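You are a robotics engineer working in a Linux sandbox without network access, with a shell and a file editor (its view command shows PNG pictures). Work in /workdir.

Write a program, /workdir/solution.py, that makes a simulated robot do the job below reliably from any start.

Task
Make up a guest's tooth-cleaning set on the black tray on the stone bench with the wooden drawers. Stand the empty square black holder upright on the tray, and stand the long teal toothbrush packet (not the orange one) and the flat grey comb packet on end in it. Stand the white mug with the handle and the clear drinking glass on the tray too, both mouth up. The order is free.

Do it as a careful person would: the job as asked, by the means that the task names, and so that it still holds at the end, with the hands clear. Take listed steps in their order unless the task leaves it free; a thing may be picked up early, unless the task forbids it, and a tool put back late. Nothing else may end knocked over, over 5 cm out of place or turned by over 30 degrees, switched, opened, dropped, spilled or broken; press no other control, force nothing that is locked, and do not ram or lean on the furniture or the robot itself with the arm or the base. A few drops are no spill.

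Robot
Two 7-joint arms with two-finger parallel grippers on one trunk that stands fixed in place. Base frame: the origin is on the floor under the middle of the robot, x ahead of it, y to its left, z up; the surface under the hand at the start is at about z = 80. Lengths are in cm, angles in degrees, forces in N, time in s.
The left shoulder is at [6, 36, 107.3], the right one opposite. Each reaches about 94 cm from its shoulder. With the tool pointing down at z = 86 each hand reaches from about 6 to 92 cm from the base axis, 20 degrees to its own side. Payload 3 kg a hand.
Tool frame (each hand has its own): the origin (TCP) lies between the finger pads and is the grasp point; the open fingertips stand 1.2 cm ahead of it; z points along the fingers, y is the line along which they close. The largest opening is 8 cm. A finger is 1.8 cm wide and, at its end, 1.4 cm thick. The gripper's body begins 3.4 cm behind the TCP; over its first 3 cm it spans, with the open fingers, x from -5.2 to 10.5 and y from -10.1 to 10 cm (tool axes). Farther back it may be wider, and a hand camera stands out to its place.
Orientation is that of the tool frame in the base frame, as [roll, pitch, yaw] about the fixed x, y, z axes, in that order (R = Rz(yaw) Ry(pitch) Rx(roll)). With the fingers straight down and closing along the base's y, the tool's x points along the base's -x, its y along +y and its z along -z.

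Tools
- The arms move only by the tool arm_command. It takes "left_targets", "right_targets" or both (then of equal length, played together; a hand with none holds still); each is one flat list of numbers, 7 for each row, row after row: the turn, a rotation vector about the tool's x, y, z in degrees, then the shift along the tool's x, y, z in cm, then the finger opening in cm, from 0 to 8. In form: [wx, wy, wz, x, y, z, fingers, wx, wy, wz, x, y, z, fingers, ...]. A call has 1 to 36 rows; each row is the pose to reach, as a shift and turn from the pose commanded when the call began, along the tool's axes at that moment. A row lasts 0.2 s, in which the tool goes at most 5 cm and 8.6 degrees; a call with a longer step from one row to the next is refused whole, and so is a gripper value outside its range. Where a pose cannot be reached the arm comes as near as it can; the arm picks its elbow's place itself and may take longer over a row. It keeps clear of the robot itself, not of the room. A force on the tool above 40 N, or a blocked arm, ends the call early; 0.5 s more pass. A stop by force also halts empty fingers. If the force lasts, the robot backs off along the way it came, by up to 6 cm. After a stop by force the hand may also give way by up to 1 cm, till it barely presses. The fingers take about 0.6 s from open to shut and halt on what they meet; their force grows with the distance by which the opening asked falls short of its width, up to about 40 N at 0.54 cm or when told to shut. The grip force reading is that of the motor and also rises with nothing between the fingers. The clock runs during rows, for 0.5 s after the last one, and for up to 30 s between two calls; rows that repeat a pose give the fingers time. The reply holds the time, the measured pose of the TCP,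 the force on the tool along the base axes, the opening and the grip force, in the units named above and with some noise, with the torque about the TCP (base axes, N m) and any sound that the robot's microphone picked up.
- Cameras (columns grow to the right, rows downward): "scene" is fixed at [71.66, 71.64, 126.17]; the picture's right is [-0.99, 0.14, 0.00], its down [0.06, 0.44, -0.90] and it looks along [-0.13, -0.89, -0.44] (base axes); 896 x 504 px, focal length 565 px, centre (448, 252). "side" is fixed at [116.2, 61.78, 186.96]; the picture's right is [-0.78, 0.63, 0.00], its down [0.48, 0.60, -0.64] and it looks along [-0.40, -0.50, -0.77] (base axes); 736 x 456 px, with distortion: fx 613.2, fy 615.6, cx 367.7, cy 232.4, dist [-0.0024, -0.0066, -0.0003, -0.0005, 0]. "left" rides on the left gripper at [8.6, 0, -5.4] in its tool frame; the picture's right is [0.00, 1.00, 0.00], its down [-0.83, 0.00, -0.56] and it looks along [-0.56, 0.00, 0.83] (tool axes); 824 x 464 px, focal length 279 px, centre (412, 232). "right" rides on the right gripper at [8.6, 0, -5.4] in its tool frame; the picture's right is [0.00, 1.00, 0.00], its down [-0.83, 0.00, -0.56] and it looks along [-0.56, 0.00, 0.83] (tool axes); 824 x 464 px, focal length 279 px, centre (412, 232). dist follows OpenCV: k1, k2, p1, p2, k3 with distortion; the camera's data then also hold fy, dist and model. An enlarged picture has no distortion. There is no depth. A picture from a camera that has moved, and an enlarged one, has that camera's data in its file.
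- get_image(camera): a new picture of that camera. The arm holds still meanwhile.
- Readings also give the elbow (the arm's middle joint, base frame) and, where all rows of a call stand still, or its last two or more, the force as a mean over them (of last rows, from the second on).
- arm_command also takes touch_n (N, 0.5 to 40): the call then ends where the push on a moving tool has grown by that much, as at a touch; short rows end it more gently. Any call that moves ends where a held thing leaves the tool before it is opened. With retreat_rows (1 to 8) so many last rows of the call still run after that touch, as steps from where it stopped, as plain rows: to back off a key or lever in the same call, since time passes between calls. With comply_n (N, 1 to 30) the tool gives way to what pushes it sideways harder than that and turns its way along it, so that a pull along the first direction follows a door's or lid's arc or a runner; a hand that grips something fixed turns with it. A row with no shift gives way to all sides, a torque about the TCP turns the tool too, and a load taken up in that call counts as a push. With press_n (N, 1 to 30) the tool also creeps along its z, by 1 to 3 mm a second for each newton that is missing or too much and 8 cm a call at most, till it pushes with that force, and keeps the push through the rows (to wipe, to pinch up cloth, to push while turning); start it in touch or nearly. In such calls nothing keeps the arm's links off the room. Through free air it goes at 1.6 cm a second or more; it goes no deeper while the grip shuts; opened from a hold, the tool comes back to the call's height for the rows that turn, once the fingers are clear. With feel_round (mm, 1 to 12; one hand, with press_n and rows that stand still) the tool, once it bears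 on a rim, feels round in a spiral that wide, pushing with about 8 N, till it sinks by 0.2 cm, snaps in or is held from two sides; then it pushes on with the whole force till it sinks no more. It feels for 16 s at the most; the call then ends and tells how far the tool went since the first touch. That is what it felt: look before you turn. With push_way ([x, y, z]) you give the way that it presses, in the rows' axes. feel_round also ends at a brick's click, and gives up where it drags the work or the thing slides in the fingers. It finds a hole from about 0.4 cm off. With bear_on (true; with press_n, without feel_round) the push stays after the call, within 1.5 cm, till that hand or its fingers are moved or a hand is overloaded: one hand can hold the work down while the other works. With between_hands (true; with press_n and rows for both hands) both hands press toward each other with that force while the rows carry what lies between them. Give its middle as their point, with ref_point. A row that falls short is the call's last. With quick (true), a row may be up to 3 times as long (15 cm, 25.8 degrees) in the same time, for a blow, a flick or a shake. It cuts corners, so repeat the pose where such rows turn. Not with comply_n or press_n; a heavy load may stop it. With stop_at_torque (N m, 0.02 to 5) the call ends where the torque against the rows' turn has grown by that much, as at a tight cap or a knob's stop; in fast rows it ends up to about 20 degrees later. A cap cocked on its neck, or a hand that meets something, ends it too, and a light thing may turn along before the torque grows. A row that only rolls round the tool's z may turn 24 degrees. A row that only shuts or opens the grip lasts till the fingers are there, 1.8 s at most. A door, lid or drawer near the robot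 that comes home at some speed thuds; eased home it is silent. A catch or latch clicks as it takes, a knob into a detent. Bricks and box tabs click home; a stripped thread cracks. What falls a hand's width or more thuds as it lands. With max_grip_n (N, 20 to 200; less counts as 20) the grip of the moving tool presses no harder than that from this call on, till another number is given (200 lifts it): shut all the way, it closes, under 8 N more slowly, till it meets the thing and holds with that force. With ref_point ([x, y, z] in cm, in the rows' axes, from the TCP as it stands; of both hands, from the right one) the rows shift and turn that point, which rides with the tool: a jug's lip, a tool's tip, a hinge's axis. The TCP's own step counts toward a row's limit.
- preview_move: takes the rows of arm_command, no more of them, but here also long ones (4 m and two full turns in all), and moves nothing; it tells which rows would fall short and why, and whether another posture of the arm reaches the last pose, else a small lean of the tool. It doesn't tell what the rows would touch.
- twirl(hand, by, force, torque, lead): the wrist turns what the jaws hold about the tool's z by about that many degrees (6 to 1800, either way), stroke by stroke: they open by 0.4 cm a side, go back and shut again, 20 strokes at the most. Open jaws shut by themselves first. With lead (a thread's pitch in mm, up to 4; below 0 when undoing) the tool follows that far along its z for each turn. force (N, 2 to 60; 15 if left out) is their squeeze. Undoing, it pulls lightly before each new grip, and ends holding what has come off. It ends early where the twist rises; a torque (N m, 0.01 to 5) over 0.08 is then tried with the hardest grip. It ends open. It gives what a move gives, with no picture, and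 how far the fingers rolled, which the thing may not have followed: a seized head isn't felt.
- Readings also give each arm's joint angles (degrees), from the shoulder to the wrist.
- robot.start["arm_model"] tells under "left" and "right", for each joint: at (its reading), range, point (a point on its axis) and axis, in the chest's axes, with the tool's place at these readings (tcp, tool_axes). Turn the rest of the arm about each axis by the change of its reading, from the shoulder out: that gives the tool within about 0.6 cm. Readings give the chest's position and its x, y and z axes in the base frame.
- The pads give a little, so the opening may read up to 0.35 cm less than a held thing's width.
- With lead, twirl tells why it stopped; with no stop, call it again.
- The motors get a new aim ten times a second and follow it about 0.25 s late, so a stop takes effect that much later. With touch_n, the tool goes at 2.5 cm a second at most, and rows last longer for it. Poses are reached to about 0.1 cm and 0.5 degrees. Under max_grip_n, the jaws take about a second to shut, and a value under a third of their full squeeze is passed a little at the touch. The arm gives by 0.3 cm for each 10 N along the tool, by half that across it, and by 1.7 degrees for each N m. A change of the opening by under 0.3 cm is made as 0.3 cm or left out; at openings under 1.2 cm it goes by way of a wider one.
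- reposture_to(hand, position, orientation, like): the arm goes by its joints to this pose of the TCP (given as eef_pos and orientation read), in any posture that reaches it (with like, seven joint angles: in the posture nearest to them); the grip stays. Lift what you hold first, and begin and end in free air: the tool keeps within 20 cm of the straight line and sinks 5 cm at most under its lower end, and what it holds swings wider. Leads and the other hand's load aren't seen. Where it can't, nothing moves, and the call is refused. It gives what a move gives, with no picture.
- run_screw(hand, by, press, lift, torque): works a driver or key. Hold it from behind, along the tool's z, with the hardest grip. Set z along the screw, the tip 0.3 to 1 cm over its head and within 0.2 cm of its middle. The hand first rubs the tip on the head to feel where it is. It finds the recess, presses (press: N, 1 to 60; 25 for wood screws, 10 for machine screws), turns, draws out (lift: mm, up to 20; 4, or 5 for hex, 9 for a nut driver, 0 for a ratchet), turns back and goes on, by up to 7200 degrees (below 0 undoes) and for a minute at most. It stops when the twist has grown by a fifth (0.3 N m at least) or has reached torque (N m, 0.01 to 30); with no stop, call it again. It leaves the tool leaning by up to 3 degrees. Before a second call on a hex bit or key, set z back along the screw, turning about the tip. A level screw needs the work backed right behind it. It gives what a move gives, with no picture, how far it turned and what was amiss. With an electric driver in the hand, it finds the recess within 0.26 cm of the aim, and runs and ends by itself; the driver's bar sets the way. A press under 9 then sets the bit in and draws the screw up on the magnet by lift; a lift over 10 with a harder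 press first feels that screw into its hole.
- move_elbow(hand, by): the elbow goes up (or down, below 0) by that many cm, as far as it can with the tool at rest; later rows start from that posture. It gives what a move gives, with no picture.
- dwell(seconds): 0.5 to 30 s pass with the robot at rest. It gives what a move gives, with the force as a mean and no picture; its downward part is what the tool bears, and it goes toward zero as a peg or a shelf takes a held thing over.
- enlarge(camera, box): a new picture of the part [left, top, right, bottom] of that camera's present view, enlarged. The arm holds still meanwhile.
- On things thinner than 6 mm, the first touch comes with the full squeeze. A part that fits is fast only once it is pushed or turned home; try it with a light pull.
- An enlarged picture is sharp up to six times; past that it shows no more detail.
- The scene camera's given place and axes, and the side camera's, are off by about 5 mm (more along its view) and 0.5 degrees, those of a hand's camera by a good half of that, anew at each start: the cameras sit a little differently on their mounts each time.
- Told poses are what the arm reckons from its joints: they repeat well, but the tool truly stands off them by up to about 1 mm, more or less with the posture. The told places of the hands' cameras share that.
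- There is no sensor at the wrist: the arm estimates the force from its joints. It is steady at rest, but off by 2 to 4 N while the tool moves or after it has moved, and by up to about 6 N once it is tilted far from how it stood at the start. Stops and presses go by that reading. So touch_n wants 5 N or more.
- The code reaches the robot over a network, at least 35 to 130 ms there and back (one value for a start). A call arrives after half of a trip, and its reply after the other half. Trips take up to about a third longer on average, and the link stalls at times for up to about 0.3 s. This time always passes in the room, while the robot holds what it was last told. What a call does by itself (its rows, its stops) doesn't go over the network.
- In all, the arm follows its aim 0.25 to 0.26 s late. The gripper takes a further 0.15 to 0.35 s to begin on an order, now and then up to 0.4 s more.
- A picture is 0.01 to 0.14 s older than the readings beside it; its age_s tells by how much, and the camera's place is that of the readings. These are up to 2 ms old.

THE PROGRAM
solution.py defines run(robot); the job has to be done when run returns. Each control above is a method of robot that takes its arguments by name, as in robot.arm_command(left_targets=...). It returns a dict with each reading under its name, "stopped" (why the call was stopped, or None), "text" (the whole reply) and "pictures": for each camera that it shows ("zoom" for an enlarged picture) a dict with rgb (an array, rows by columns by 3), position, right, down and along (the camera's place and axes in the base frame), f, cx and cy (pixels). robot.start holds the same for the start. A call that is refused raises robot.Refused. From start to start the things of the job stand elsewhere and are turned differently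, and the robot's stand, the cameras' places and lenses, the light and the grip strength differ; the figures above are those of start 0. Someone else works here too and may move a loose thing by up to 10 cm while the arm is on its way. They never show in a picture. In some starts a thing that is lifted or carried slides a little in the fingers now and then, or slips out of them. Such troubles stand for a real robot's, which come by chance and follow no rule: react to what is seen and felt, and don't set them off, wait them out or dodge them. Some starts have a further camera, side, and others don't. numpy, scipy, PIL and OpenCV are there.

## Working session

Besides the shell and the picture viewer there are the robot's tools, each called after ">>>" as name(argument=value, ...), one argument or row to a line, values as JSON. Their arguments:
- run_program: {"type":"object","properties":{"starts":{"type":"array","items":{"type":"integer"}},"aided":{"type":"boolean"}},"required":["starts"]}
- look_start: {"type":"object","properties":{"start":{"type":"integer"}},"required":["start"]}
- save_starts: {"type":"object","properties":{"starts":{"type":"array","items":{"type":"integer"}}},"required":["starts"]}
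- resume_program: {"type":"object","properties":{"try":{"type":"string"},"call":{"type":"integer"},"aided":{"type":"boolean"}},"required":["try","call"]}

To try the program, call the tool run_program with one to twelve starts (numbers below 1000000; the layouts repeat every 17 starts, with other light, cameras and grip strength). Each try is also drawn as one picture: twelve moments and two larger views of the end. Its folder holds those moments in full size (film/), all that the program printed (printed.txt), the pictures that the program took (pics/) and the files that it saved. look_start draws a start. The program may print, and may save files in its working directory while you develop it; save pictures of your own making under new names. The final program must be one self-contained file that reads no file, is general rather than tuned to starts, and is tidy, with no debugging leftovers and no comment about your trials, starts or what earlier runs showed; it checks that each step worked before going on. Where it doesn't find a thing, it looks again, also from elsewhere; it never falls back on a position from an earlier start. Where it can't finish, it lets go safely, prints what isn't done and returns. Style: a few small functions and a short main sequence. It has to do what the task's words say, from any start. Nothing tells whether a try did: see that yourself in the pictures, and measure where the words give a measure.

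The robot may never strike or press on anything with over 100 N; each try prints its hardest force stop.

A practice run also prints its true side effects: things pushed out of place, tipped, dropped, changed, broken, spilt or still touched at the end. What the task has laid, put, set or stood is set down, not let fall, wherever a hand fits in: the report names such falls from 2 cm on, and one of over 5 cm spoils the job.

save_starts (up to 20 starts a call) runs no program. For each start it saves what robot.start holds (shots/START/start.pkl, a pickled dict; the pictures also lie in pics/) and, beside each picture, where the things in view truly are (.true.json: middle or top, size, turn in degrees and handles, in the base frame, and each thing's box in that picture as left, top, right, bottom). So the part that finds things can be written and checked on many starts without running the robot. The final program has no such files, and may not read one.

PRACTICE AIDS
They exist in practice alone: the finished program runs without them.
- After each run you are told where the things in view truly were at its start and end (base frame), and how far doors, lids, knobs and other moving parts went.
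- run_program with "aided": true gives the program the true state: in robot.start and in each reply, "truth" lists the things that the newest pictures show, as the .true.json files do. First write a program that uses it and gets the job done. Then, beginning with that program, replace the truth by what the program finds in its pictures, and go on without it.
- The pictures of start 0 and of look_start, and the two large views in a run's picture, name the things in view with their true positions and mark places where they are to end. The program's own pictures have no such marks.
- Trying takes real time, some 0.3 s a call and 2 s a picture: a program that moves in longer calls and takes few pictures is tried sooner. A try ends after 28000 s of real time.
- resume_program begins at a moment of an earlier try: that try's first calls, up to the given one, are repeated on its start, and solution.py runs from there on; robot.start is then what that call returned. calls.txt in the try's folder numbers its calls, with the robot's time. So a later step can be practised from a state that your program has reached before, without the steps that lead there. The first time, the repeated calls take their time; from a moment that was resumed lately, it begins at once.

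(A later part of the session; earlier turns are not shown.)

```bash
cd /workdir/dev; ls -la; cat p1_head.py
```

```text
total 4044
drwxr-xr-x 2 agent agent    4096 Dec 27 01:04 .
drwxr-xr-x 7 agent agent    4096 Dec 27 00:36 ..
-rw-r--r-- 1 agent agent   17346 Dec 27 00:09 aided1.py
-rw-r--r-- 1 agent agent    2037 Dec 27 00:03 base.py
-rw-r--r-- 1 agent agent     249 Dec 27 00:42 brief.sh
-rw-r--r-- 1 agent agent    2012 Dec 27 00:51 calib.py
-rw-r--r-- 1 agent agent    1226 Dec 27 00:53 cams.pkl
-rw-r--r-- 1 agent agent     428 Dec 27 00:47 data.py
-rw-r--r-- 1 agent agent    2091 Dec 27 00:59 ev_global.py
-rw-r--r-- 1 agent agent    1819 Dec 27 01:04 ev_held.py
-rw-r--r-- 1 agent agent     769 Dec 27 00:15 geo.py
-rw-r--r-- 1 agent agent    2673 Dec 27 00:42 harness.py
-rw-r--r-- 1 agent agent     572 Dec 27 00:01 lst.py
-rw-r--r-- 1 agent agent 1073964 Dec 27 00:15 m1.png
-rw-r--r-- 1 agent agent 2928532 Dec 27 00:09 m2.png
-rw-r--r-- 1 agent agent      93 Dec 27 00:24 mk_truth.sh
-rw-r--r-- 1 agent agent     474 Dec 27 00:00 mont.py
-rw-r--r-- 1 agent agent    8089 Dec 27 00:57 p1_head.py
-rw-r--r-- 1 agent agent    5538 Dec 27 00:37 p2_truth.py
-rw-r--r-- 1 agent agent    7907 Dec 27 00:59 p2a_vision.py
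-rw-r--r-- 1 agent agent   14944 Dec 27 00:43 p3_plan.py
-rw-r--r-- 1 agent agent    1116 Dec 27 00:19 p9_debug.py
-rw-r--r-- 1 agent agent     595 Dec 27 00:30 show.py
-rw-r--r-- 1 agent agent     426 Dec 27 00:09 tile.py
-rw-r--r-- 1 agent agent     652 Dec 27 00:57 vis.py
"""Make up a tooth-cleaning set: holder, mug and glass on the tray, two packets on end in the holder.

A hand's pose is (x, y, z, yaw, tilt): fingers down, tilted towards the heading `yaw`.
A thing's place is (x, y, z, yaw, pitch, spin) of its middle, the angles about z, y and z again.
Lengths are in cm and angles in degrees, in the base frame.
"""
from itertools import islice, product

import cv2
import numpy as np
from scipy import ndimage
from scipy.spatial.transform import Rotation

BENCH = 80.0
TRAY_FLOOR = 0.4
SIZE = {  # length, width, height
    'tray': (30.0, 20.0, 1.8), 'holder': (8.4, 7.5, 9.7), 'mug': (8.1, 8.1, 9.5),
    'glass': (7.9, 7.9, 9.2), 'toothbrush': (22.8, 4.7, 1.4), 'comb': (19.0, 3.6, 0.6)}
WALL = {'holder': 0.4, 'mug': 0.5, 'glass': 0.25}
CUPS, VESSELS, PACKETS = ('mug', 'glass'), ('mug', 'glass', 'holder'), ('toothbrush', 'comb')
HANDLE_REACH = 7.8
SLOTS = np.array([(8.1, -3.2), (0.0, 3.6), (-8.5, -3.6)])  # on the tray; the holder takes the first

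SHOULDER = {'left': np.array([6, 36, 107.3]), 'right': np.array([6, -36, 107.3])}
TWIST = {'left': (-190, 100), 'right': (-100, 190)}
PARK = {'left': (28, 44, 110, 0, 0), 'right': (50, -38, 114, 0, 0)}
SAFE_Z = 110.0
CARRY_HEIGHTS = (4.3, 12.0)
PINCH_OPENING = 3.0
END_GRIP, END_TILT = 2.5, 14.0  # how far from its end and how slanted a packet is taken to stand it up
LEAN = 2.0
RNG = np.random.default_rng(0)


# ---------------------------------------------------------------- geometry

def wrap(angle, period=360):
    return (angle + period / 2) % period - period / 2


def heading(yaw):
    return np.stack([np.cos(np.radians(yaw)), np.sin(np.radians(yaw))], -1)


def turned(xy, yaw):
    xy, (c, s) = np.asarray(xy), np.moveaxis(heading(yaw), -1, 0)
    return np.stack([c * xy[..., 0] - s * xy[..., 1], s * xy[..., 0] + c * xy[..., 1]], -1)


def grid(*ranges):
    return np.stack(np.meshgrid(*ranges, indexing='ij'), -1).reshape(-1, len(ranges)).astype(float)


def columns(*values):
    return np.stack(np.broadcast_arrays(*values), -1).astype(float)


def norm(vectors):
    return np.linalg.norm(vectors, axis=-1)


def axes(pose):
    """Rotation matrices of hand poses or of things' places."""
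    pose = np.asarray(pose, float)
    angles = pose[..., 3:] if pose.shape[-1] == 6 else columns(pose[..., 3], 180 - pose[..., 4], 0)
    return Rotation.from_euler('ZYZ', angles.reshape(-1, 3), degrees=True).as_matrix().reshape(*angles.shape, 3)


def to_base(pose, points):
    return np.asarray(points) @ np.swapaxes(axes(pose), -1, -2) + np.asarray(pose)[..., None, :3]


def raised(pose, dz):
    pose = np.array(pose, float)
    pose[..., 2] += dz
    return pose


def carried(pose, start, goal):
    """The hand's pose once the thing that it holds has gone from one place to another."""
    turn = goal[..., 3] - start[3]
    x, y = np.moveaxis(goal[..., :2] + turned(pose[..., :2] - start[:2], turn), -1, 0)
    return columns(x, y, pose[..., 2] + goal[..., 2] - start[2], pose[..., 3] + turn, pose[..., 4])


def sampled(way, count):
    """Points along the legs of one or many ways."""
    share = np.linspace(0, 1, count)[:, None]
    points = way[..., :-1, None, :] * (1 - share) + way[..., 1:, None, :] * share
    return points.reshape(*way.shape[:-2], -1, way.shape[-1])


def resting(name, x, y, yaw, floor=0.0):
    return columns(x, y, BENCH + floor + SIZE[name][2] / 2, yaw, 0, 0)


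def footprint(name):
    """Points round the thing's underside, in its own frame."""
    length, width, height = SIZE[name]
    if name in CUPS:
        xy = length / 2 * heading(np.arange(0, 360, 30))
        xy = np.vstack([xy, [[HANDLE_REACH, 0]]]) if name == 'mug' else xy
    else:
        xy = grid(np.linspace(-length / 2, length / 2, int(length / 4) + 1), [-width / 2, 0, width / 2])
    return columns(*xy.T, -height / 2)


def hand_points(opening=None):
    """Points on the front of the gripper's body and its camera, or with an opening on the fingertips."""
    if opening is not None:
        sides = opening / 2 + np.array([0, 1.4])
        return grid([-0.9, 0.9], np.r_[sides, -sides], [1.2])
    return np.vstack([grid(np.linspace(-5.2, 5.2, 4), np.linspace(-10, 10, 7), [-3.4]),
                      grid([8, 10.5], [-2.5, 2.5], [-3.4])])


def spare_reach(side, poses):
    """How much farther the arm could stretch; negative also where the wrist cannot turn that far."""
    along_tool = axes(poses)[..., 2]
    flange = poses[..., :3] - 20.7 * along_tool - SHOULDER[side]
    along = (flange * along_tool).sum(-1)
    stretch = np.hypot(along, np.sqrt(norm(flange) ** 2 - along ** 2) - 8.8)
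    twist = poses[..., 3] - np.degrees(np.arctan2(flange[..., 1], flange[..., 0]))
    return np.minimum(70.5 - stretch, np.minimum(twist - TWIST[side][0], TWIST[side][1] - twist))


# ---------------------------------------------------------------- one arm

class Hand:
    def __init__(self, robot, side):
        self.robot, self.side, self.opening, self.pose = robot, side, 8.0, np.zeros(5)
        self.home_joints = robot.start[side + '_joint angles']
        self.read(robot.start)

    def read(self, reply):
        self.axes = Rotation.from_euler('xyz', reply[self.side + '_orientation'], degrees=True).as_matrix()
        yaw = np.degrees(np.arctan2(-self.axes[0, 1], self.axes[1, 1]))
        tilt = np.degrees(np.arctan2(-self.axes[2, 0], -self.axes[2, 2]))
        self.pose = np.r_[reply[self.side + '_eef_pos'], self.pose[3] + wrap(yaw - self.pose[3]), tilt]
        self.width, self.stopped = reply[self.side + '_grip_width'], reply['stopped']

    def command(self, rows, **options):
        self.read(self.robot.arm_command(**{self.side + '_targets': np.ravel(rows).tolist()}, **options))

    def move(self, *way, step=4.0, turn=7.0, **options):
        """Go through the poses in straight lines; true if the hand got to the last one."""
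        poses = [self.pose]
        for goal in np.array(way, float):
            change = goal - poses[-1]
            count = int(max(norm(change[:3]) / step, norm(change[3:]) / turn)) + 1
            poses += list(np.linspace(poses[-1], goal, count + 1)[1:])
        poses = np.array(poses[1:])
        while len(poses):
            count = int(np.cumprod(norm(poses[:36, 3:] - self.pose[3:]) < 150).sum())
            now, poses = poses[:count], poses[count:]
            turns = Rotation.from_matrix(self.axes.T @ axes(now)).as_rotvec(degrees=True)
            shifts = (now[:, :3] - self.pose[:3]) @ self.axes
            self.command(np.c_[turns, shifts, np.full(count, self.opening)], **options)
            miss = self.pose - now[-1]
            if self.stopped or norm(miss[:3]) > 0.7 or norm(miss[3:]) > 1.5:
                return False
        return True

    def travel(self, pose):
        """Go up, across and down, drawing the hand in where the arm is too short at that height."""
        pose = np.array(pose, float)
        way = np.array([self.pose, pose])
        way[:, 2] = np.maximum(way[:, 2], SAFE_Z)
        way = sampled(way, 4)
        inward = SHOULDER[self.side][:2] - way[:, :2]
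        way[:, :2] += inward / norm(inward)[:, None] * np.clip(-1.2 * spare_reach(self.side, way), 0, 12)[:, None]
        return self.move(*way, pose)

    def lower(self, pose, step=0.3):
        """Feel the way down to the pose; returns how far above it the hand came to rest."""
        for touch in (6, 8, 8):
            before = self.pose[2]
            self.move(pose, step=step, touch_n=touch)
            if self.pose[2] - pose[2] < 0.6 or before - self.pose[2] < 0.35:
                break
        return self.pose[2] - pose[2]

    def grip(self, opening):
        self.opening = opening
        self.command([0, 0, 0, 0, 0, 0, opening])

    def park(self):
        if norm(self.pose - PARK[self.side]) > 2 and not self.travel(PARK[self.side]):
            self.read(self.robot.reposture_to(hand=self.side, position=list(PARK[self.side][:3]),
                                              orientation=[180, 0, 180], like=self.home_joints))
            self.pose[3] = wrap(self.pose[3])
```

```bash
cd /workdir/dev; cat p3_plan.py
```

```text
# ---------------------------------------------------------------- planning

def wall_grasps(scene, name):
    """Poses that pinch a vessel's wall from above, each with a merit."""
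    place, (length, width, height) = scene.places[name], SIZE[name]
    around = {'holder': np.arange(0, 360, 90), 'mug': np.arange(45, 316, 15), 'glass': np.arange(0, 360, 15)}[name]
    around, flip, tilt = grid(around, np.arange(-810, 811, 180), [0, 12, -12, 24, -24, 36, -36]).T
    radius = np.where(around % 180 == 0, length, width) / 2 - WALL[name] / 2
    x, y = (place[:2] + radius[:, None] * heading(place[3] + around)).T
    slant = np.radians(abs(tilt))
    depth = np.minimum(1.4, 3.4 / np.cos(slant) - 4.3 * np.tan(slant) - 0.4)
    poses = columns(x, y, place[2] + height / 2 - depth, place[3] + around + flip, tilt)
    return poses, -abs(tilt) / 10


def edge_grasps(place, name, offsets, tilt):
    """Poses that take a flat packet by its long edges, low or, beside a thinner thing, high up."""
    height = SIZE[name][2]
    offset, flip, lift = grid(offsets, np.arange(-720, 721, 180), [0.15, 0.7] if height > 1 else [0.15]).T
    x, y = (place[:2] + offset[:, None] * heading(place[3] + flip)).T
    tip = 1.2 * np.cos(np.radians(tilt)) + 0.9 * np.sin(np.radians(tilt))
    poses = columns(x, y, place[2] - height / 2 + lift + tip, place[3] + flip, tilt)
    return poses, -abs(offset) / 8 - lift


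def opening_for(name):
    return SIZE[name][1] + 1.6 if name in PACKETS else PINCH_OPENING


def pose_merit(scene, name, side, poses):
    """Room and reach that the open hand has at these poses; minus infinity where they are too little."""
    body = scene.gap(to_base(poses, hand_points()), name)
    tips = scene.gap(to_base(poses, hand_points(opening_for(name))), name)
    reach = np.minimum(spare_reach(side, poses), spare_reach(side, raised(poses, 9)))
    merit = np.minimum(body, 3) / 2 + np.minimum(tips, 1.2) * 2 + np.minimum(reach, 3) / 3 - abs(poses[..., 3]) / 200
    return np.where((body > 0.6) & (tips > 0.2) & (reach > 0), merit, -np.inf)


def best_first(options, merits, count):
    order = np.argsort(-merits)[:count]
    return options[order[np.isfinite(merits[order])]], merits[order[np.isfinite(merits[order])]]


def find_route(scene, name, side, grasp, start, goal, height):
    """The shortest clear way, as places of the thing, at that height over the bench; or None."""
    count = 300
    ends = np.array([start, goal])
    ends[:, 2] = BENCH + height + SIZE[name][2] / 2
    share = np.sort(RNG.uniform(size=(count, 2, 1)), axis=1)
    detour = RNG.normal(size=(count, 2, 6)) * np.linspace(0, 1, count)[:, None, None] * (12, 12, 0, 30, 0, 0)
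    ways = np.tile(ends[[0, 0, 1, 1]], (count, 1, 1))
    ways[:, 1:3] = ends[0] + share * (ends[1] - ends[0]) + detour
    places = sampled(ways, 12)
    poses = carried(grasp, start, places)
    room = scene.gap(np.concatenate([to_base(places, footprint(name)), to_base(poses, hand_points())], -2), name)
    from_ends = norm((places[..., None, :4] - ends[:, :4]) * (1, 1, 0, 0.1))
    wanted = np.minimum(2.0, (room[0, [0, -1]] - 0.3 + 0.15 * from_ends).min(-1))
    over_bench = places[..., 0] >= min(scene.front + 6, *ends[:, 0]) - 0.01
    clear = ((room >= wanted) & over_bench & (spare_reach(side, poses) > -0.5)).all(1)
    lengths = norm(np.diff(ways[..., :4], axis=1) * (1, 1, 0, 0.1)).sum(1)
    return ways[clear][lengths[clear].argmin()] if clear.any() else None


def plan_carry(scene, name, side, goals, goal_merits, height):
    """A grasp, a goal and the way between them for that hand; or None."""
    start = scene.places[name]
    span = SIZE[name][0] / 2 - 2
    grasps, merits = wall_grasps(scene, name) if name in VESSELS else edge_grasps(start, name, np.linspace(-span, span, 13), 0)
    grasps, merits = best_first(grasps, merits + pose_merit(scene, name, side, grasps), 80)
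    if not len(grasps) or not len(goals):
        return None
    period = 360 if name == 'mug' else 180
    goals = np.concatenate([goals + (0, 0, 0, turn, 0, 0) for turn in np.arange(-720, 721, period)])
    merit = np.resize(goal_merits, len(goals)) - abs(goals[:, 3] - start[3]) / 90
    goals, merit = best_first(goals, merit, 120)
    merit = merit + merits[:, None] + pose_merit(scene, name, side, carried(grasps[:, None], start, goals))
    pairs, _ = best_first(grid(range(len(grasps)), range(len(goals))).astype(int), merit.ravel(), 30)
    for i, j in pairs[::6]:
        way = find_route(scene, name, side, grasps[i], start, goals[j], height)
        if way is not None:
            return grasps[i], way, goals[j]
    return None


def tip_poses(tip, targets):
    """Hand poses that bring a held packet's tip (tool frame) to targets (x, y, z, yaw, tilt)."""
    poses = np.array(targets, float)
    poses[..., :3] -= axes(poses) @ tip
    return poses


def insertion(scene, name, yaw, upright):
    """Targets for the tip: over the holder, inside it, by its wall, and on its floor.

    The first packet goes to the wall away from the hand and the second to the near one.
    """
    holder = scene.places['holder']
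    inside = SIZE['holder'][int(abs(wrap(yaw - holder[3], 180)) > 45)] / 2 - WALL['holder'] - SIZE[name][2] / 2
    side = 1 if set(PACKETS) & scene.standing - {name} else -1
    middle, by_wall = holder[:2] + side * np.array([[inside - 1.6], [inside - 0.55]]) * heading(yaw)
    floor = holder[2] - SIZE['holder'][2] / 2 + WALL['holder']
    return np.array([(*middle, floor + 11.5, yaw, upright), (*middle, floor + 6.5, yaw, upright),
                     (*by_wall, floor + 3, yaw, upright - side * LEAN), (*by_wall, floor, yaw, upright - side * LEAN)])


def arm_gap(scene, poses, skip):
    """Room round the gripper's body and the wrist behind it."""
    wrist = poses[..., :3] - 20.7 * axes(poses)[..., 2]
    inward = SHOULDER['right'] - wrist
    wrist = raised(wrist + 7 * inward / norm(inward)[..., None], -11)
    under_wrist = wrist[..., None, :] + grid([-5, 0, 5], [-5, 0, 5], [0])
    return scene.gap(np.concatenate([to_base(poses, hand_points()), under_wrist], -2), skip)


def insertion_merit(scene, name, yaw):
    tip = (SIZE[name][0] - END_GRIP) * np.array([-np.cos(np.radians(END_TILT)), 0, np.sin(np.radians(END_TILT))])
    poses = tip_poses(tip, insertion(scene, name, yaw, END_TILT - 90))
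    reach, room = spare_reach('right', poses).min(), arm_gap(scene, poses, name).min()
    across = abs(wrap(yaw - scene.places['holder'][3], 180)) > 45
    return min(reach, 4) / 2 + min(room, 3) + across - abs(yaw - 120) / 30 if reach > -0.5 and room > 0 else -np.inf


def insertion_yaw(scene):
    """From which side of the holder the right hand comes with the packets."""
    yaws = 120 + wrap(scene.places['holder'][3] - 120, 90) + np.array([0, -90, 90])
    return max(yaws, key=lambda yaw: insertion_merit(scene, 'toothbrush', yaw))


def plan_standing(scene, name, place):
    """A grasp at the packet's end, its tip in the tool frame and the way to stand it up; or None.

    It is swung upright over a bare spot from which the hand's camera sees the holder.
    """
    length, holder, yaw = SIZE[name][0], scene.places['holder'], insertion_yaw(scene)
    grasps, merits = edge_grasps(place, name, [END_GRIP - length / 2], END_TILT)
    merits = merits + pose_merit(scene, name, 'right', grasps) - abs(grasps[:, 3] - yaw) / 60
    away, bearing, askew = grid([14, 19, 24, 29], np.arange(50, 171, 15), [0, 30]).T
    spots = columns(*(holder[:2] + away[:, None] * heading(bearing)).T, BENCH + 3, bearing + askew, END_TILT - 90)
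    bare = scene.bare_room(spots[:, None, :3], name)
    spots, spot_merits = spots[bare > 3], (np.minimum(bare, 10) - abs(away - 20) / 5 - abs(spots[:, 3] - yaw) / 15)[bare > 3]
    for grasp in best_first(grasps, merits, 3 if len(spots) else 0)[0]:
        end = np.r_[place[:2] + length / 2 * heading(grasp[3]), place[2]]
        tip = (end - grasp[:3]) @ axes(grasp)
        lifted = np.r_[end[:2], end[2] + 3, grasp[3:]]
        poses = tip_poses(tip, sampled(np.stack([np.broadcast_to(lifted, spots.shape), spots], 1), 12))
        packet = to_base(poses, np.linspace(0, 1, 5)[:, None] * tip) - (0, 0, 1)
        room = np.minimum(scene.gap(packet, name) - 2, arm_gap(scene, poses, name)).min(1)
        reach = np.minimum(spare_reach('right', poses).min(1), spare_reach('right', raised(poses[:, -1], 10)))
        merit = spot_merits + np.minimum(room, 2) + np.minimum(reach, 3) - norm(spots[:, :2] - end[:2]) / 20
        ways, _ = best_first(poses, np.where((room > 0.3) & (reach > 0), merit, -np.inf), 1)
        if len(ways):
            return grasp, tip, ways[0]
    return None


def relay_spots(scene, name):
    """Bare places on the bench from which the right hand can do the rest, with their merits."""
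    start = scene.places[name]
    yaws = np.arange(0, 180, 30) if name in PACKETS else [start[3]]
    spots = resting(name, *grid(np.arange(6, 30, 2) + scene.front, np.arange(-30, 24, 2), yaws).T)
    room = scene.bare_room(to_base(spots, footprint(name)), name)
    far = np.maximum(norm(spots[:, :2] - SHOULDER['right'][:2]) - 70, 0)
    merits = np.minimum(room, 7) / 2 - far / 4 - norm(spots[:, :2] - start[:2]) / 40
    spots, merits = best_first(spots, np.where((room > 2.5) & (norm(spots[:, :2] - start[:2]) > 3), merits, -np.inf), 150)
    if name in PACKETS:
        usable = list(islice((i for i, spot in enumerate(spots) if plan_standing(scene, name, spot)), 10))
        return spots[usable], merits[usable]
    return spots[:30], merits[:30]


def choose_slots(scene):
    """Zigzag places on the tray (in its frame): the holder nearest to the packets, no cup over the edge."""
    tray = scene.places['tray']

    def merit(slots):
        xy = tray[:2] + turned(slots, tray[3])
        return xy[0, 1] - 0.5 * xy[0, 0] - 3 * max(0, scene.front + 3 - xy[:, 0].min())

    slots = max((SLOTS * mirror for mirror in product((1, -1), repeat=2)), key=merit)
    nearer, farther = sorted(CUPS, key=lambda cup: norm(scene.places[cup][:2] - tray[:2]))
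    return {nearer: slots[2], farther: slots[1], 'holder': slots[0]}


def slot_goals(scene, name):
    """The vessel's slot with every turn that keeps it inside the tray and off the others' slots."""
    tray = scene.places['tray']
    yaws = np.arange(0, 360, 10)
    goals = resting(name, *(tray[:2] + turned(scene.slots[name], tray[3])), yaws, TRAY_FLOOR)
    rim = turned(to_base(goals, footprint(name))[..., :2] - tray[:2], -tray[3])
    inside = (np.array(SIZE['tray'][:2]) / 2 - 1 - abs(rim)).min((1, 2))
    others = np.array([slot for other, slot in scene.slots.items() if other != name])
    apart = norm(rim[:, :, None] - others).min((1, 2)) - 4.5
    merits = np.minimum(inside, 1.2) * 3 + np.minimum(apart, 2)
    if name == 'holder':
        merits -= abs(wrap(yaws - 30, 180)) / 40 + abs(wrap(yaws - 30, 90)) / 20
    return best_first(goals, np.where((inside > 0.3) & (apart > 0.5), merits, -np.inf), len(goals))


# ---------------------------------------------------------------- the steps

def take(scene, hand, name, grasp):
    """Come down on the thing, watching that it stays where it was, and shut the fingers on it."""
    planned = scene.places[name]
    hand.opening = opening_for(name)
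    if not hand.travel(raised(grasp, 9 if name in VESSELS else 12)) or not scene.confirm(hand, name):
        return False
    if not hand.move(raised(carried(grasp, planned, scene.places[name]), 4.5)) or not scene.confirm(hand, name):
        return False
    if hand.lower(carried(grasp, planned, scene.places[name]), step=0.4) > 0.5:
        return False
    hand.grip(0)
    thickness = WALL[name] if name in VESSELS else SIZE[name][1]
    return hand.width > 0.1 and abs(hand.width - thickness) < 0.6


def let_go(hand, name):
    hand.grip(opening_for(name) - 0.4 if name in VESSELS else opening_for(name))
    hand.move(raised(hand.pose, 4), step=1.5)


def carry(scene, hand, name, grasp, way, goal):
    """Pick the thing up, carry it low along the way and set it down at the goal."""
    planned = scene.places[name]
    if take(scene, hand, name, grasp):
        grasp, start = hand.pose, scene.places[name]
        way[0, [0, 1, 3]] = start[[0, 1, 3]]
        poses = carried(grasp, start, way)
        if hand.move(poses[0], step=1.0) and hand.move(*poses[1:], step=2.0, turn=5):
            scene.glance(hand, name)
            hand.lower(raised(carried(grasp, start, goal), -0.2))
            scene.places[name] = goal
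        elif hand.width > 0.1:
            hand.lower(np.r_[hand.pose[:2], grasp[2], hand.pose[3:]])
    let_go(hand, name)


def stand_packet(scene, hand, name, grasp, tip, way):
    """Take the packet by one end, swing it upright and lower it into the holder."""
    if not take(scene, hand, name, grasp):
        return let_go(hand, name)
    grasp = hand.pose
    held = hand.move(raised(grasp, 3), step=1.0) and hand.move(*way[1:], step=3.0)
    for _ in range(2):
        if held:
            tip, upright = scene.held(hand, name, tip)
            over, inside, leaning, down = tip_poses(tip, insertion(scene, name, insertion_yaw(scene), upright))
            held = hand.move(np.r_[hand.pose[:2], over[2:]], over, step=3.0)
    if held:
        hand.lower(inside, step=0.5)
        scene.glance(hand, name)
        hand.move(leaning, down, step=0.3, turn=1.5, touch_n=6)
        scene.glance(hand, name)
    hand.grip(opening_for(name))
    hand.move(hand.pose - np.r_[6 * hand.axes[:, 2], 0, 0], step=1.5)
    scene.glance(hand, name)


def next_move(scene, hands, names):
    """The step to take next, as a function and its arguments: finish a thing, or bring it nearer."""
    for height, name in product(CARRY_HEIGHTS, names):
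        if name in PACKETS:
            plan = plan_standing(scene, name, scene.places[name])
        else:
            plan = plan_carry(scene, name, 'right', *slot_goals(scene, name), height)
        if plan:
            return stand_packet if name in PACKETS else carry, hands['right'], name, plan
        spots = relay_spots(scene, name)
        for side in ('left', 'right'):
            plan = plan_carry(scene, name, side, *spots, height)
            if plan:
                return carry, hands[side], name, plan
    return None


def run(robot):
    hands = {side: Hand(robot, side) for side in SHOULDER}
    scene = Scene(hands)
    scene.survey()
    scene.slots = choose_slots(scene)
    for _ in range(16):
        left = scene.left_to_do()
        move = left and next_move(scene, hands, [name for name in left if name in VESSELS] or left)
        if not move:
            break
        step, hand, name, plan = move
        hands['left' if hand.side == 'right' else 'right'].park()
        step(scene, hand, name, *plan)
        scene.survey()
    for hand in hands.values():
        hand.park()
    print('Not done: ' + ', '.join(scene.left_to_do()) if scene.left_to_do() else 'The set is made up.')
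```

```bash
cd /workdir/dev; cat p2a_vision.py; echo ------; cat p2_truth.py; echo ------; cat p9_debug.py
```

```text
# ---------------------------------------------------------------- seeing

def edge(start, end, count, seen_from=(0, 0, 0), radius=0.0):
    """Samples of a straight edge, or of a tube's outline: point, direction, the side it shows on, radius."""
    points = np.linspace(start, end, 2 * count + 1)[1::2]
    return [(*point, *np.subtract(end, start), *seen_from, radius) for point in points]


def cup_outline(name):
    top, rim, foot = SIZE[name][2] / 2, (SIZE[name][0] - WALL[name]) / 2, SIZE[name][0] / 2 - 0.3
    rows = []
    for side, (c, s) in product((1, -1), heading(np.arange(0, 360, 20))):
        rows += [(rim * c, rim * s, top, -s, c, 0, 0, 0, 0, side * WALL[name] * 0.45)]
        rows += [(foot * c, foot * s, 0.4 - top, -s, c, 0, *np.array([c, s, 0]) * (name == 'mug'), 0)] * (side > 0)
    for side in (1, -1):
        rows += edge((0, 0, -top), (0, 0, 0), 4, radius=side * (foot + 0.1))
        rows += edge((0, 0, 0), (0, 0, top), 4, radius=side * (foot + 0.25))
        for c, s in heading(np.arange(-100, 101, 25)) if name == 'mug' else []:
            rows += [(5.3 + 1.85 * c, 0, 0.8 + 2.6 * s, -1.85 * s, 0, 2.6 * c, 0, 0, 0, side * 0.62)]
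    return rows


def box_outline(name):
    length, width, height = SIZE[name]
    top = 0 if name in PACKETS else height / 2
    width = width - 0.45 if name == 'toothbrush' else width
    corners, rows = np.array([(1, -1), (1, 1), (-1, 1), (-1, -1)]) * (length / 2, width / 2), []
    for a, b in zip(corners, np.roll(corners, -1, 0)):
        rows += edge((*a, top), (*b, top), 12 if name == 'tray' else 8)
        if name == 'holder':
            rows += edge((*a, 0.25 - top), (*b, 0.25 - top), 4, (*(a + b), 0)) + edge((*a, -top), (*a, top), 4, (*a, 4))
    return rows


def pads_outline():
    """The open fingers' black pads, in the tool frame."""
    corners = np.array([(0.87, 4.25, 0.89), (0.87, 5.02, 0.89), (0.87, 5.02, -0.6),
                        (0.87, 4.9, -0.6), (-0.87, 4.9, -0.64), (-0.87, 4.2, -0.64)])
    return [row for side, i in product((1, -1), (0, 1, 3, 4)) for row in edge(*corners[i:i + 2] * (1, side, 1), 8)]


OUTLINE = {name: np.array(cup_outline(name) if name in CUPS else box_outline(name)) for name in SIZE}
OUTLINE['pads'] = np.array(pads_outline())


class View:
    """A picture of a hand's camera, as edge directions and as colours relative to the bench's."""

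    def __init__(self, picture, hand):
        self.origin = picture['position'] + hand.axes @ hand.camera_shift
        self.axes = np.array([picture[key] for key in ('right', 'down', 'along')]).T
        self.focal, self.centre = picture['f'], picture['cx'] + 1j * picture['cy']
        tone = cv2.GaussianBlur(np.log(picture['rgb'].astype(np.float32) + 8), (0, 0), 0.8)
        slope = ((cv2.Sobel(tone, -1, 1, 0) + 1j * cv2.Sobel(tone, -1, 0, 1)) ** 2).sum(-1)
        strength = abs(slope) + 1e-9
        crest = cv2.morphologyEx(strength, cv2.MORPH_TOPHAT, np.ones((7, 7)))
        edges = slope / strength * crest / (cv2.dilate(strength, np.ones((5, 5))) + NOISE * np.median(strength))
        self.edges = {blur: ndimage.gaussian_filter(edges, blur) * np.hypot(1, blur) for blur in set(BLURS)}
        self.open = np.zeros(tone.shape[:2], np.uint8)
        self.open[1:int(picture['cy'] + 0.75 * self.focal), 1:-1] = 1
        for side in (1, -1):
            finger = self.project((FINGER + (0, hand.width / 2, 0)) * (1, side, 1) @ hand.axes.T + hand.pose[:3])
            cv2.fillConvexPoly(self.open, cv2.convexHull(columns(finger.real, finger.imag).astype(np.int32)), 0)
        bench, shown = self.sample(tone, self.project(WORK_AREA))
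        bench = bench[shown * bench[:, 1] >= np.median(bench[shown > 0, 1])] if shown.any() else tone[0]
        red, green, blue = np.moveaxis(tone - np.median(bench, 0), -1, 0)
        self.colours = cv2.GaussianBlur(np.dstack([green, green - red, blue - green]), (0, 0), 1.5)

    def pixels(self, rays):
        return self.centre + self.focal * (rays[..., 0] + 1j * rays[..., 1]) / np.maximum(rays[..., 2], 0.1)

    def project(self, points):
        return self.pixels((points - self.origin) @ self.axes)

    def sample(self, image, pixels):
        rows = np.clip(pixels.imag + 0.5, 0, len(image) - 1).astype(int)
        cols = np.clip(pixels.real + 0.5, 0, image.shape[1] - 1).astype(int)
        return image[rows, cols], self.open[rows, cols]

    def edge_fit(self, name, places, blur):
        """How well the picture's edges run along the thing's at these places, and how much of them shows."""
        model, turn = OUTLINE[name], np.swapaxes(axes(places), -1, -2) @ self.axes
        rays, along = model[:, :3] @ turn + (places[..., None, :3] - self.origin) @ self.axes, model[:, 3:6] @ turn
        facing = ((model[:, 6:9] @ turn) * rays).sum(-1) <= 0
        aside = np.cross(along, rays)
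        rays += aside * (model[:, 9] / norm(aside))[..., None]
        pixels = self.pixels(rays)
        direction = self.pixels(rays + 0.001 * along) - pixels + 1e-9
        found, shown = self.sample(self.edges[blur], pixels)
        agreement = -(found * direction.conj() / direction).real
        return np.array([(agreement * shown * facing).mean(-1), (shown * facing).mean(-1)])

    def colour_fit(self, name, places):
        colour, shown = self.sample(self.colours, self.project(to_base(places, CORE * SIZE[name])))
        likeness = 1 / (1 + norm((colour - COLOUR[name][0]) / COLOUR[name][1]) ** 4)
        return np.array([(likeness * shown).mean(-1), shown.mean(-1)])


NOISE = 6
BLURS = (6, 6, 2.5, 2.5, 1, 1, 1)
FINGER = np.vstack([grid([-1.0, 1.0], [-0.1, 1.5], [1.1]), grid([-1.4, 1.4], [0.6, 3.2], [-3.4])])
WORK_AREA = grid(np.arange(58, 85), np.arange(-50, 50), [BENCH])
CORE = grid(np.linspace(-0.42, 0.42, 5), [-0.25, 0.25], [-0.25, 0.25])
COLOUR = {'tray': ((-2.0, -0.03, 0), (1.0, 0.3, 0.3)), 'holder': ((-3.0, 0, 0.1), (1.3, 1, 1)),
          'toothbrush': ((-0.5, 0.6, 0.2), (1.5, 0.4, 0.2)), 'comb': ((-0.6, 0.08, 0), (1.0, 0.06, 0.15)),
          'mug': ((-0.2, 0, 0), (1.2, 0.15, 0.2))}


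def pooled(fits):
    total, shown = sum(fits)
    return total / (shown + 0.15)


def colour_match(views, name, places):
    return pooled(view.colour_fit(name, places) for view in views) if name in COLOUR else np.ones(places.shape[:-1])


def match(views, name, places, blur):
    return pooled(view.edge_fit(name, places, blur) for view in views) * (0.4 + 0.6 * colour_match(views, name, places))


def refine(views, name, places, spread):
    """Climb from each place to the best match near it; returns the places and their matches."""
    for blur, scale in zip(BLURS, (1, 0.6, 0.4, 0.25, 0.15, 0.1, 0.05)):
        trials = places[:, None] + RNG.normal(size=(len(places), 40, 6)) * spread * scale
        trials[:, 0] = places
        scores = match(views, name, trials, blur)
        places = trials[range(len(places)), scores.argmax(1)]
    return places, scores.max(1)


def search(views, name, places, spread, count=6, apart=2.5):
    """The best matches, well apart, that are found by starting from the likeliest of these places."""
    places = places[np.argsort(-colour_match(views, name, places))[:5000]]
    scores, seeds = match(views, name, places, 6), []
    for _ in range(count):
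        seeds.append(places[scores.argmax()])
        scores[norm(places[:, :3] - seeds[-1][:3]) < apart] = -1
    return refine(views, name, np.array(seeds), spread)


def calibrate(hand, picture):
    """Correct the camera's told place by where it sees its own fingers."""
    view = View(picture, hand)
    view.open[:] = 1
    tool = np.r_[hand.pose[:4], 180 - hand.pose[4], 0]
    shifts = grid(*[np.arange(-0.9, 1, 0.15)] * 3, [0], [0], [0])
    places, scores = search([view], 'pads', tool + shifts, np.array([0.12, 0.12, 0.12, 0, 0, 0]), apart=0.25)
    hand.camera_shift = (tool - places[scores.argmax()])[:3] @ hand.axes
    return scores.max()
------
import pickle, json
NAMES = {'amenity holder': 'holder', 'amenity tray': 'tray', 'toothbrush packet': 'toothbrush', 'comb packet': 'comb', 'tooth mug': 'mug', 'tumbler': 'glass'}
STATIONS = [(58, 10, 113, 0, -5), (60, -16, 113, 0, -5), (60, -42, 113, 0, -5)]
LOG = open('log.txt', 'w')
def log(*a): print(*a, file=LOG, flush=True)
class Scene:
    def __init__(self, hands):
        self.hands, self.places, self.standing, self.raw, self.shots = hands, {}, set(), {}, []
        self.robot = hands['left'].robot
        self.note(self.robot.start)
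        self.front = 58 if self.places['toothbrush'][0] > 71 else 53
        self.yoff = self.places['toothbrush'][1]
    def note(self, reply):
        seen = set()
        for t in reply.get('truth', []):
            n = NAMES.get(t['name'])
            if n and 'centre' in t:
                if n == 'toothbrush' and t['centre'][0] > 92: continue
                c, yaw = np.array(t['centre']), t['yaw']
                if n == 'mug': c[:2] -= 1.9 * heading(yaw)
                if n in ('tray', 'toothbrush', 'comb'): yaw += 90
                if n in self.places: yaw = self.places[n][3] + wrap(yaw - self.places[n][3], 360 if n in CUPS else 180)
                if n in self.places and norm(self.places[n][:2] - c[:2]) > 1.5: log('  changed', n, self.places[n][:4].round(1), c.round(1), yaw, t['tilt'])
                self.places[n] = np.r_[c, yaw, 0, 0]; self.raw[n] = t; seen.add(n)
        return seen
    def shot(self, hand, tag):
        r = self.robot.get_image(camera=hand.side)
        seen = self.note(r)
        for cam in ('scene', 'side'):
            if len(seen) < 6 and cam in self.robot.start['pictures']: seen |= self.note(self.robot.get_image(camera=cam))
        pic = dict(r['pictures'][hand.side]); pic['rgb'] = cv2.imencode('.png', pic['rgb'])[1]
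        self.shots.append(dict(pic=pic, tag=tag, side=hand.side, pose=hand.pose, width=hand.width, seen=seen, places=dict(self.places), raw=dict(self.raw)))
        return seen
    def survey(self):
        self.hands['left'].park()
        for n in PACKETS: self.__dict__.pop('g' + n, 0)
        hand = self.hands['right']; hand.opening = 8
        for s in STATIONS:
            if not hand.travel(s): log('  survey short', hand.pose.round(1))
            self.shot(hand, 'survey')
        self.standing = {n for n in PACKETS if 30 < self.raw[n]['tilt'] < 150 and norm(self.places[n][:2] - self.places['holder'][:2]) < 5.5}
        log('survey', {n: (t['centre'], t['yaw'], t['tilt']) for n, t in self.raw.items()})
        pickle.dump(self.shots, open('shots.pkl', 'wb'))
    def confirm(self, hand, name):
        before = self.places[name]
        seen = self.shot(hand, 'confirm ' + name)
        return norm(before[:2] - self.places[name][:2]) < 1.2
    def glance(self, hand, name):
        seen = self.shot(hand, 'glance ' + name)
        t = self.raw[name]
        log('   glance', name, name in seen, t['centre'], t['tilt'], 'rel', ((np.array(t['centre']) - hand.pose[:3]) @ hand.axes).round(2), hand.width)
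    def held(self, hand, name, tip):
        seen = self.shot(hand, 'held ' + name)
        t = self.raw[name]
        rel = (np.array(t['centre']) - hand.pose[:3]) @ hand.axes
        slant = END_TILT
        if name in seen:
            slant = abs(t['tilt'] - 90)
            half = SIZE[name][0] / 2
            g = tip - (2 * half - END_GRIP) * np.array([-np.cos(np.radians(END_TILT)), 0, np.sin(np.radians(END_TILT))]) if not hasattr(self, 'g' + name) else getattr(self, 'g' + name)
            setattr(self, 'g' + name, g)
            d = (rel - g) / norm(rel - g)
            tip = rel + half * d
            slant = np.degrees(np.arctan2(d[2], -d[0]))
        log('   held', name, name in seen, t['centre'], t['tilt'], 'rel', rel.round(2), 'slant', round(slant, 1), hand.width)
        return tip, slant - 90
    def left_to_do(self):
        tray = self.places['tray']
        return [n for n, s in self.slots.items() if norm(tray[:2] + turned(s, tray[3]) - self.places[n][:2]) > 1.3] + [n for n in PACKETS if n not in self.standing]
    def distances(self, points, skip):
        for name, place in self.places.items():
            if name == skip: continue
            length, width, height = SIZE[name]
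            local = turned(points[..., :2] - place[:2], -place[3])
            if name in self.standing:
                yield norm(local) - 4, BENCH + length + 1
            elif name in CUPS:
                yield norm(local) - length / 2, place[2] + height / 2
                if name == 'mug':
                    yield norm(np.maximum(abs(local - (5.6, 0)) - (1.4, 0), 0)) - 0.7, place[2] + height / 2 - 0.5
            else:
                out = abs(local) - (length / 2, width / 2)
                yield norm(np.maximum(out, 0)) + np.minimum(out.max(-1), 0), place[2] + height / 2
    def clutter(self, points):
        return np.maximum(self.front + 31 - points[..., 0], np.minimum(self.yoff - 47 - points[..., 1], self.front + 42 - points[..., 0]))
    def gap(self, points, skip):
        c = self.clutter(points)
        gaps = [np.maximum(d, 2 * (points[..., 2] - top)) for d, top in self.distances(points, skip)]
        return np.min(gaps + [np.maximum(c, 2 * (points[..., 2] - 89)), np.minimum(self.front + 45 - points[..., 0], points[..., 1] - (self.yoff - 96))], axis=0).min(-1)
    def bare_room(self, points, skip):
        return np.min([d for d, top in self.distances(points, skip)] + [self.clutter(points), points[..., 0] - self.front], axis=0).min(-1)

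------

_move, _next, _cmd, _take = Hand.move, next_move, Hand.command, take
def _m(self, *way, **k):
    ok = _move(self, *way, **k)
    if not ok: log('   move failed', self.side, self.pose.round(2), np.array(way[-1]).round(1), str(self.stopped)[:90], self.info)
    return ok
def _c(self, rows, **k):
    r = self.robot.arm_command(**{self.side + '_targets': np.ravel(rows).tolist()}, **k)
    self.time = r['time_s']
    self.info = [l[:150] for l in r['text'].split('\n') if not l.startswith(('left_', 'right_', 'chest')) and 'joints allow' not in l and 'stopped in' not in l]
    self.read(r)
def next_move(scene, hands, names):
    import time; t = time.time()
    m = _next(scene, hands, names)
    if m: log('STEP', m[0].__name__, m[1].side, m[2], 'grasp', m[3][0].round(1), 'goal', m[3][2].round(1).reshape(-1, m[3][2].shape[-1])[-1][:5], 'z', m[3][1].ravel()[2].round(1), f'{time.time()-t:.1f}s')
    else: log('NO PLAN', names)
    return m
def take(scene, hand, name, grasp):
    ok = _take(scene, hand, name, grasp)
    log('   take', ok, hand.width, hand.time)
    return ok
Hand.move, Hand.command = _m, _c
```

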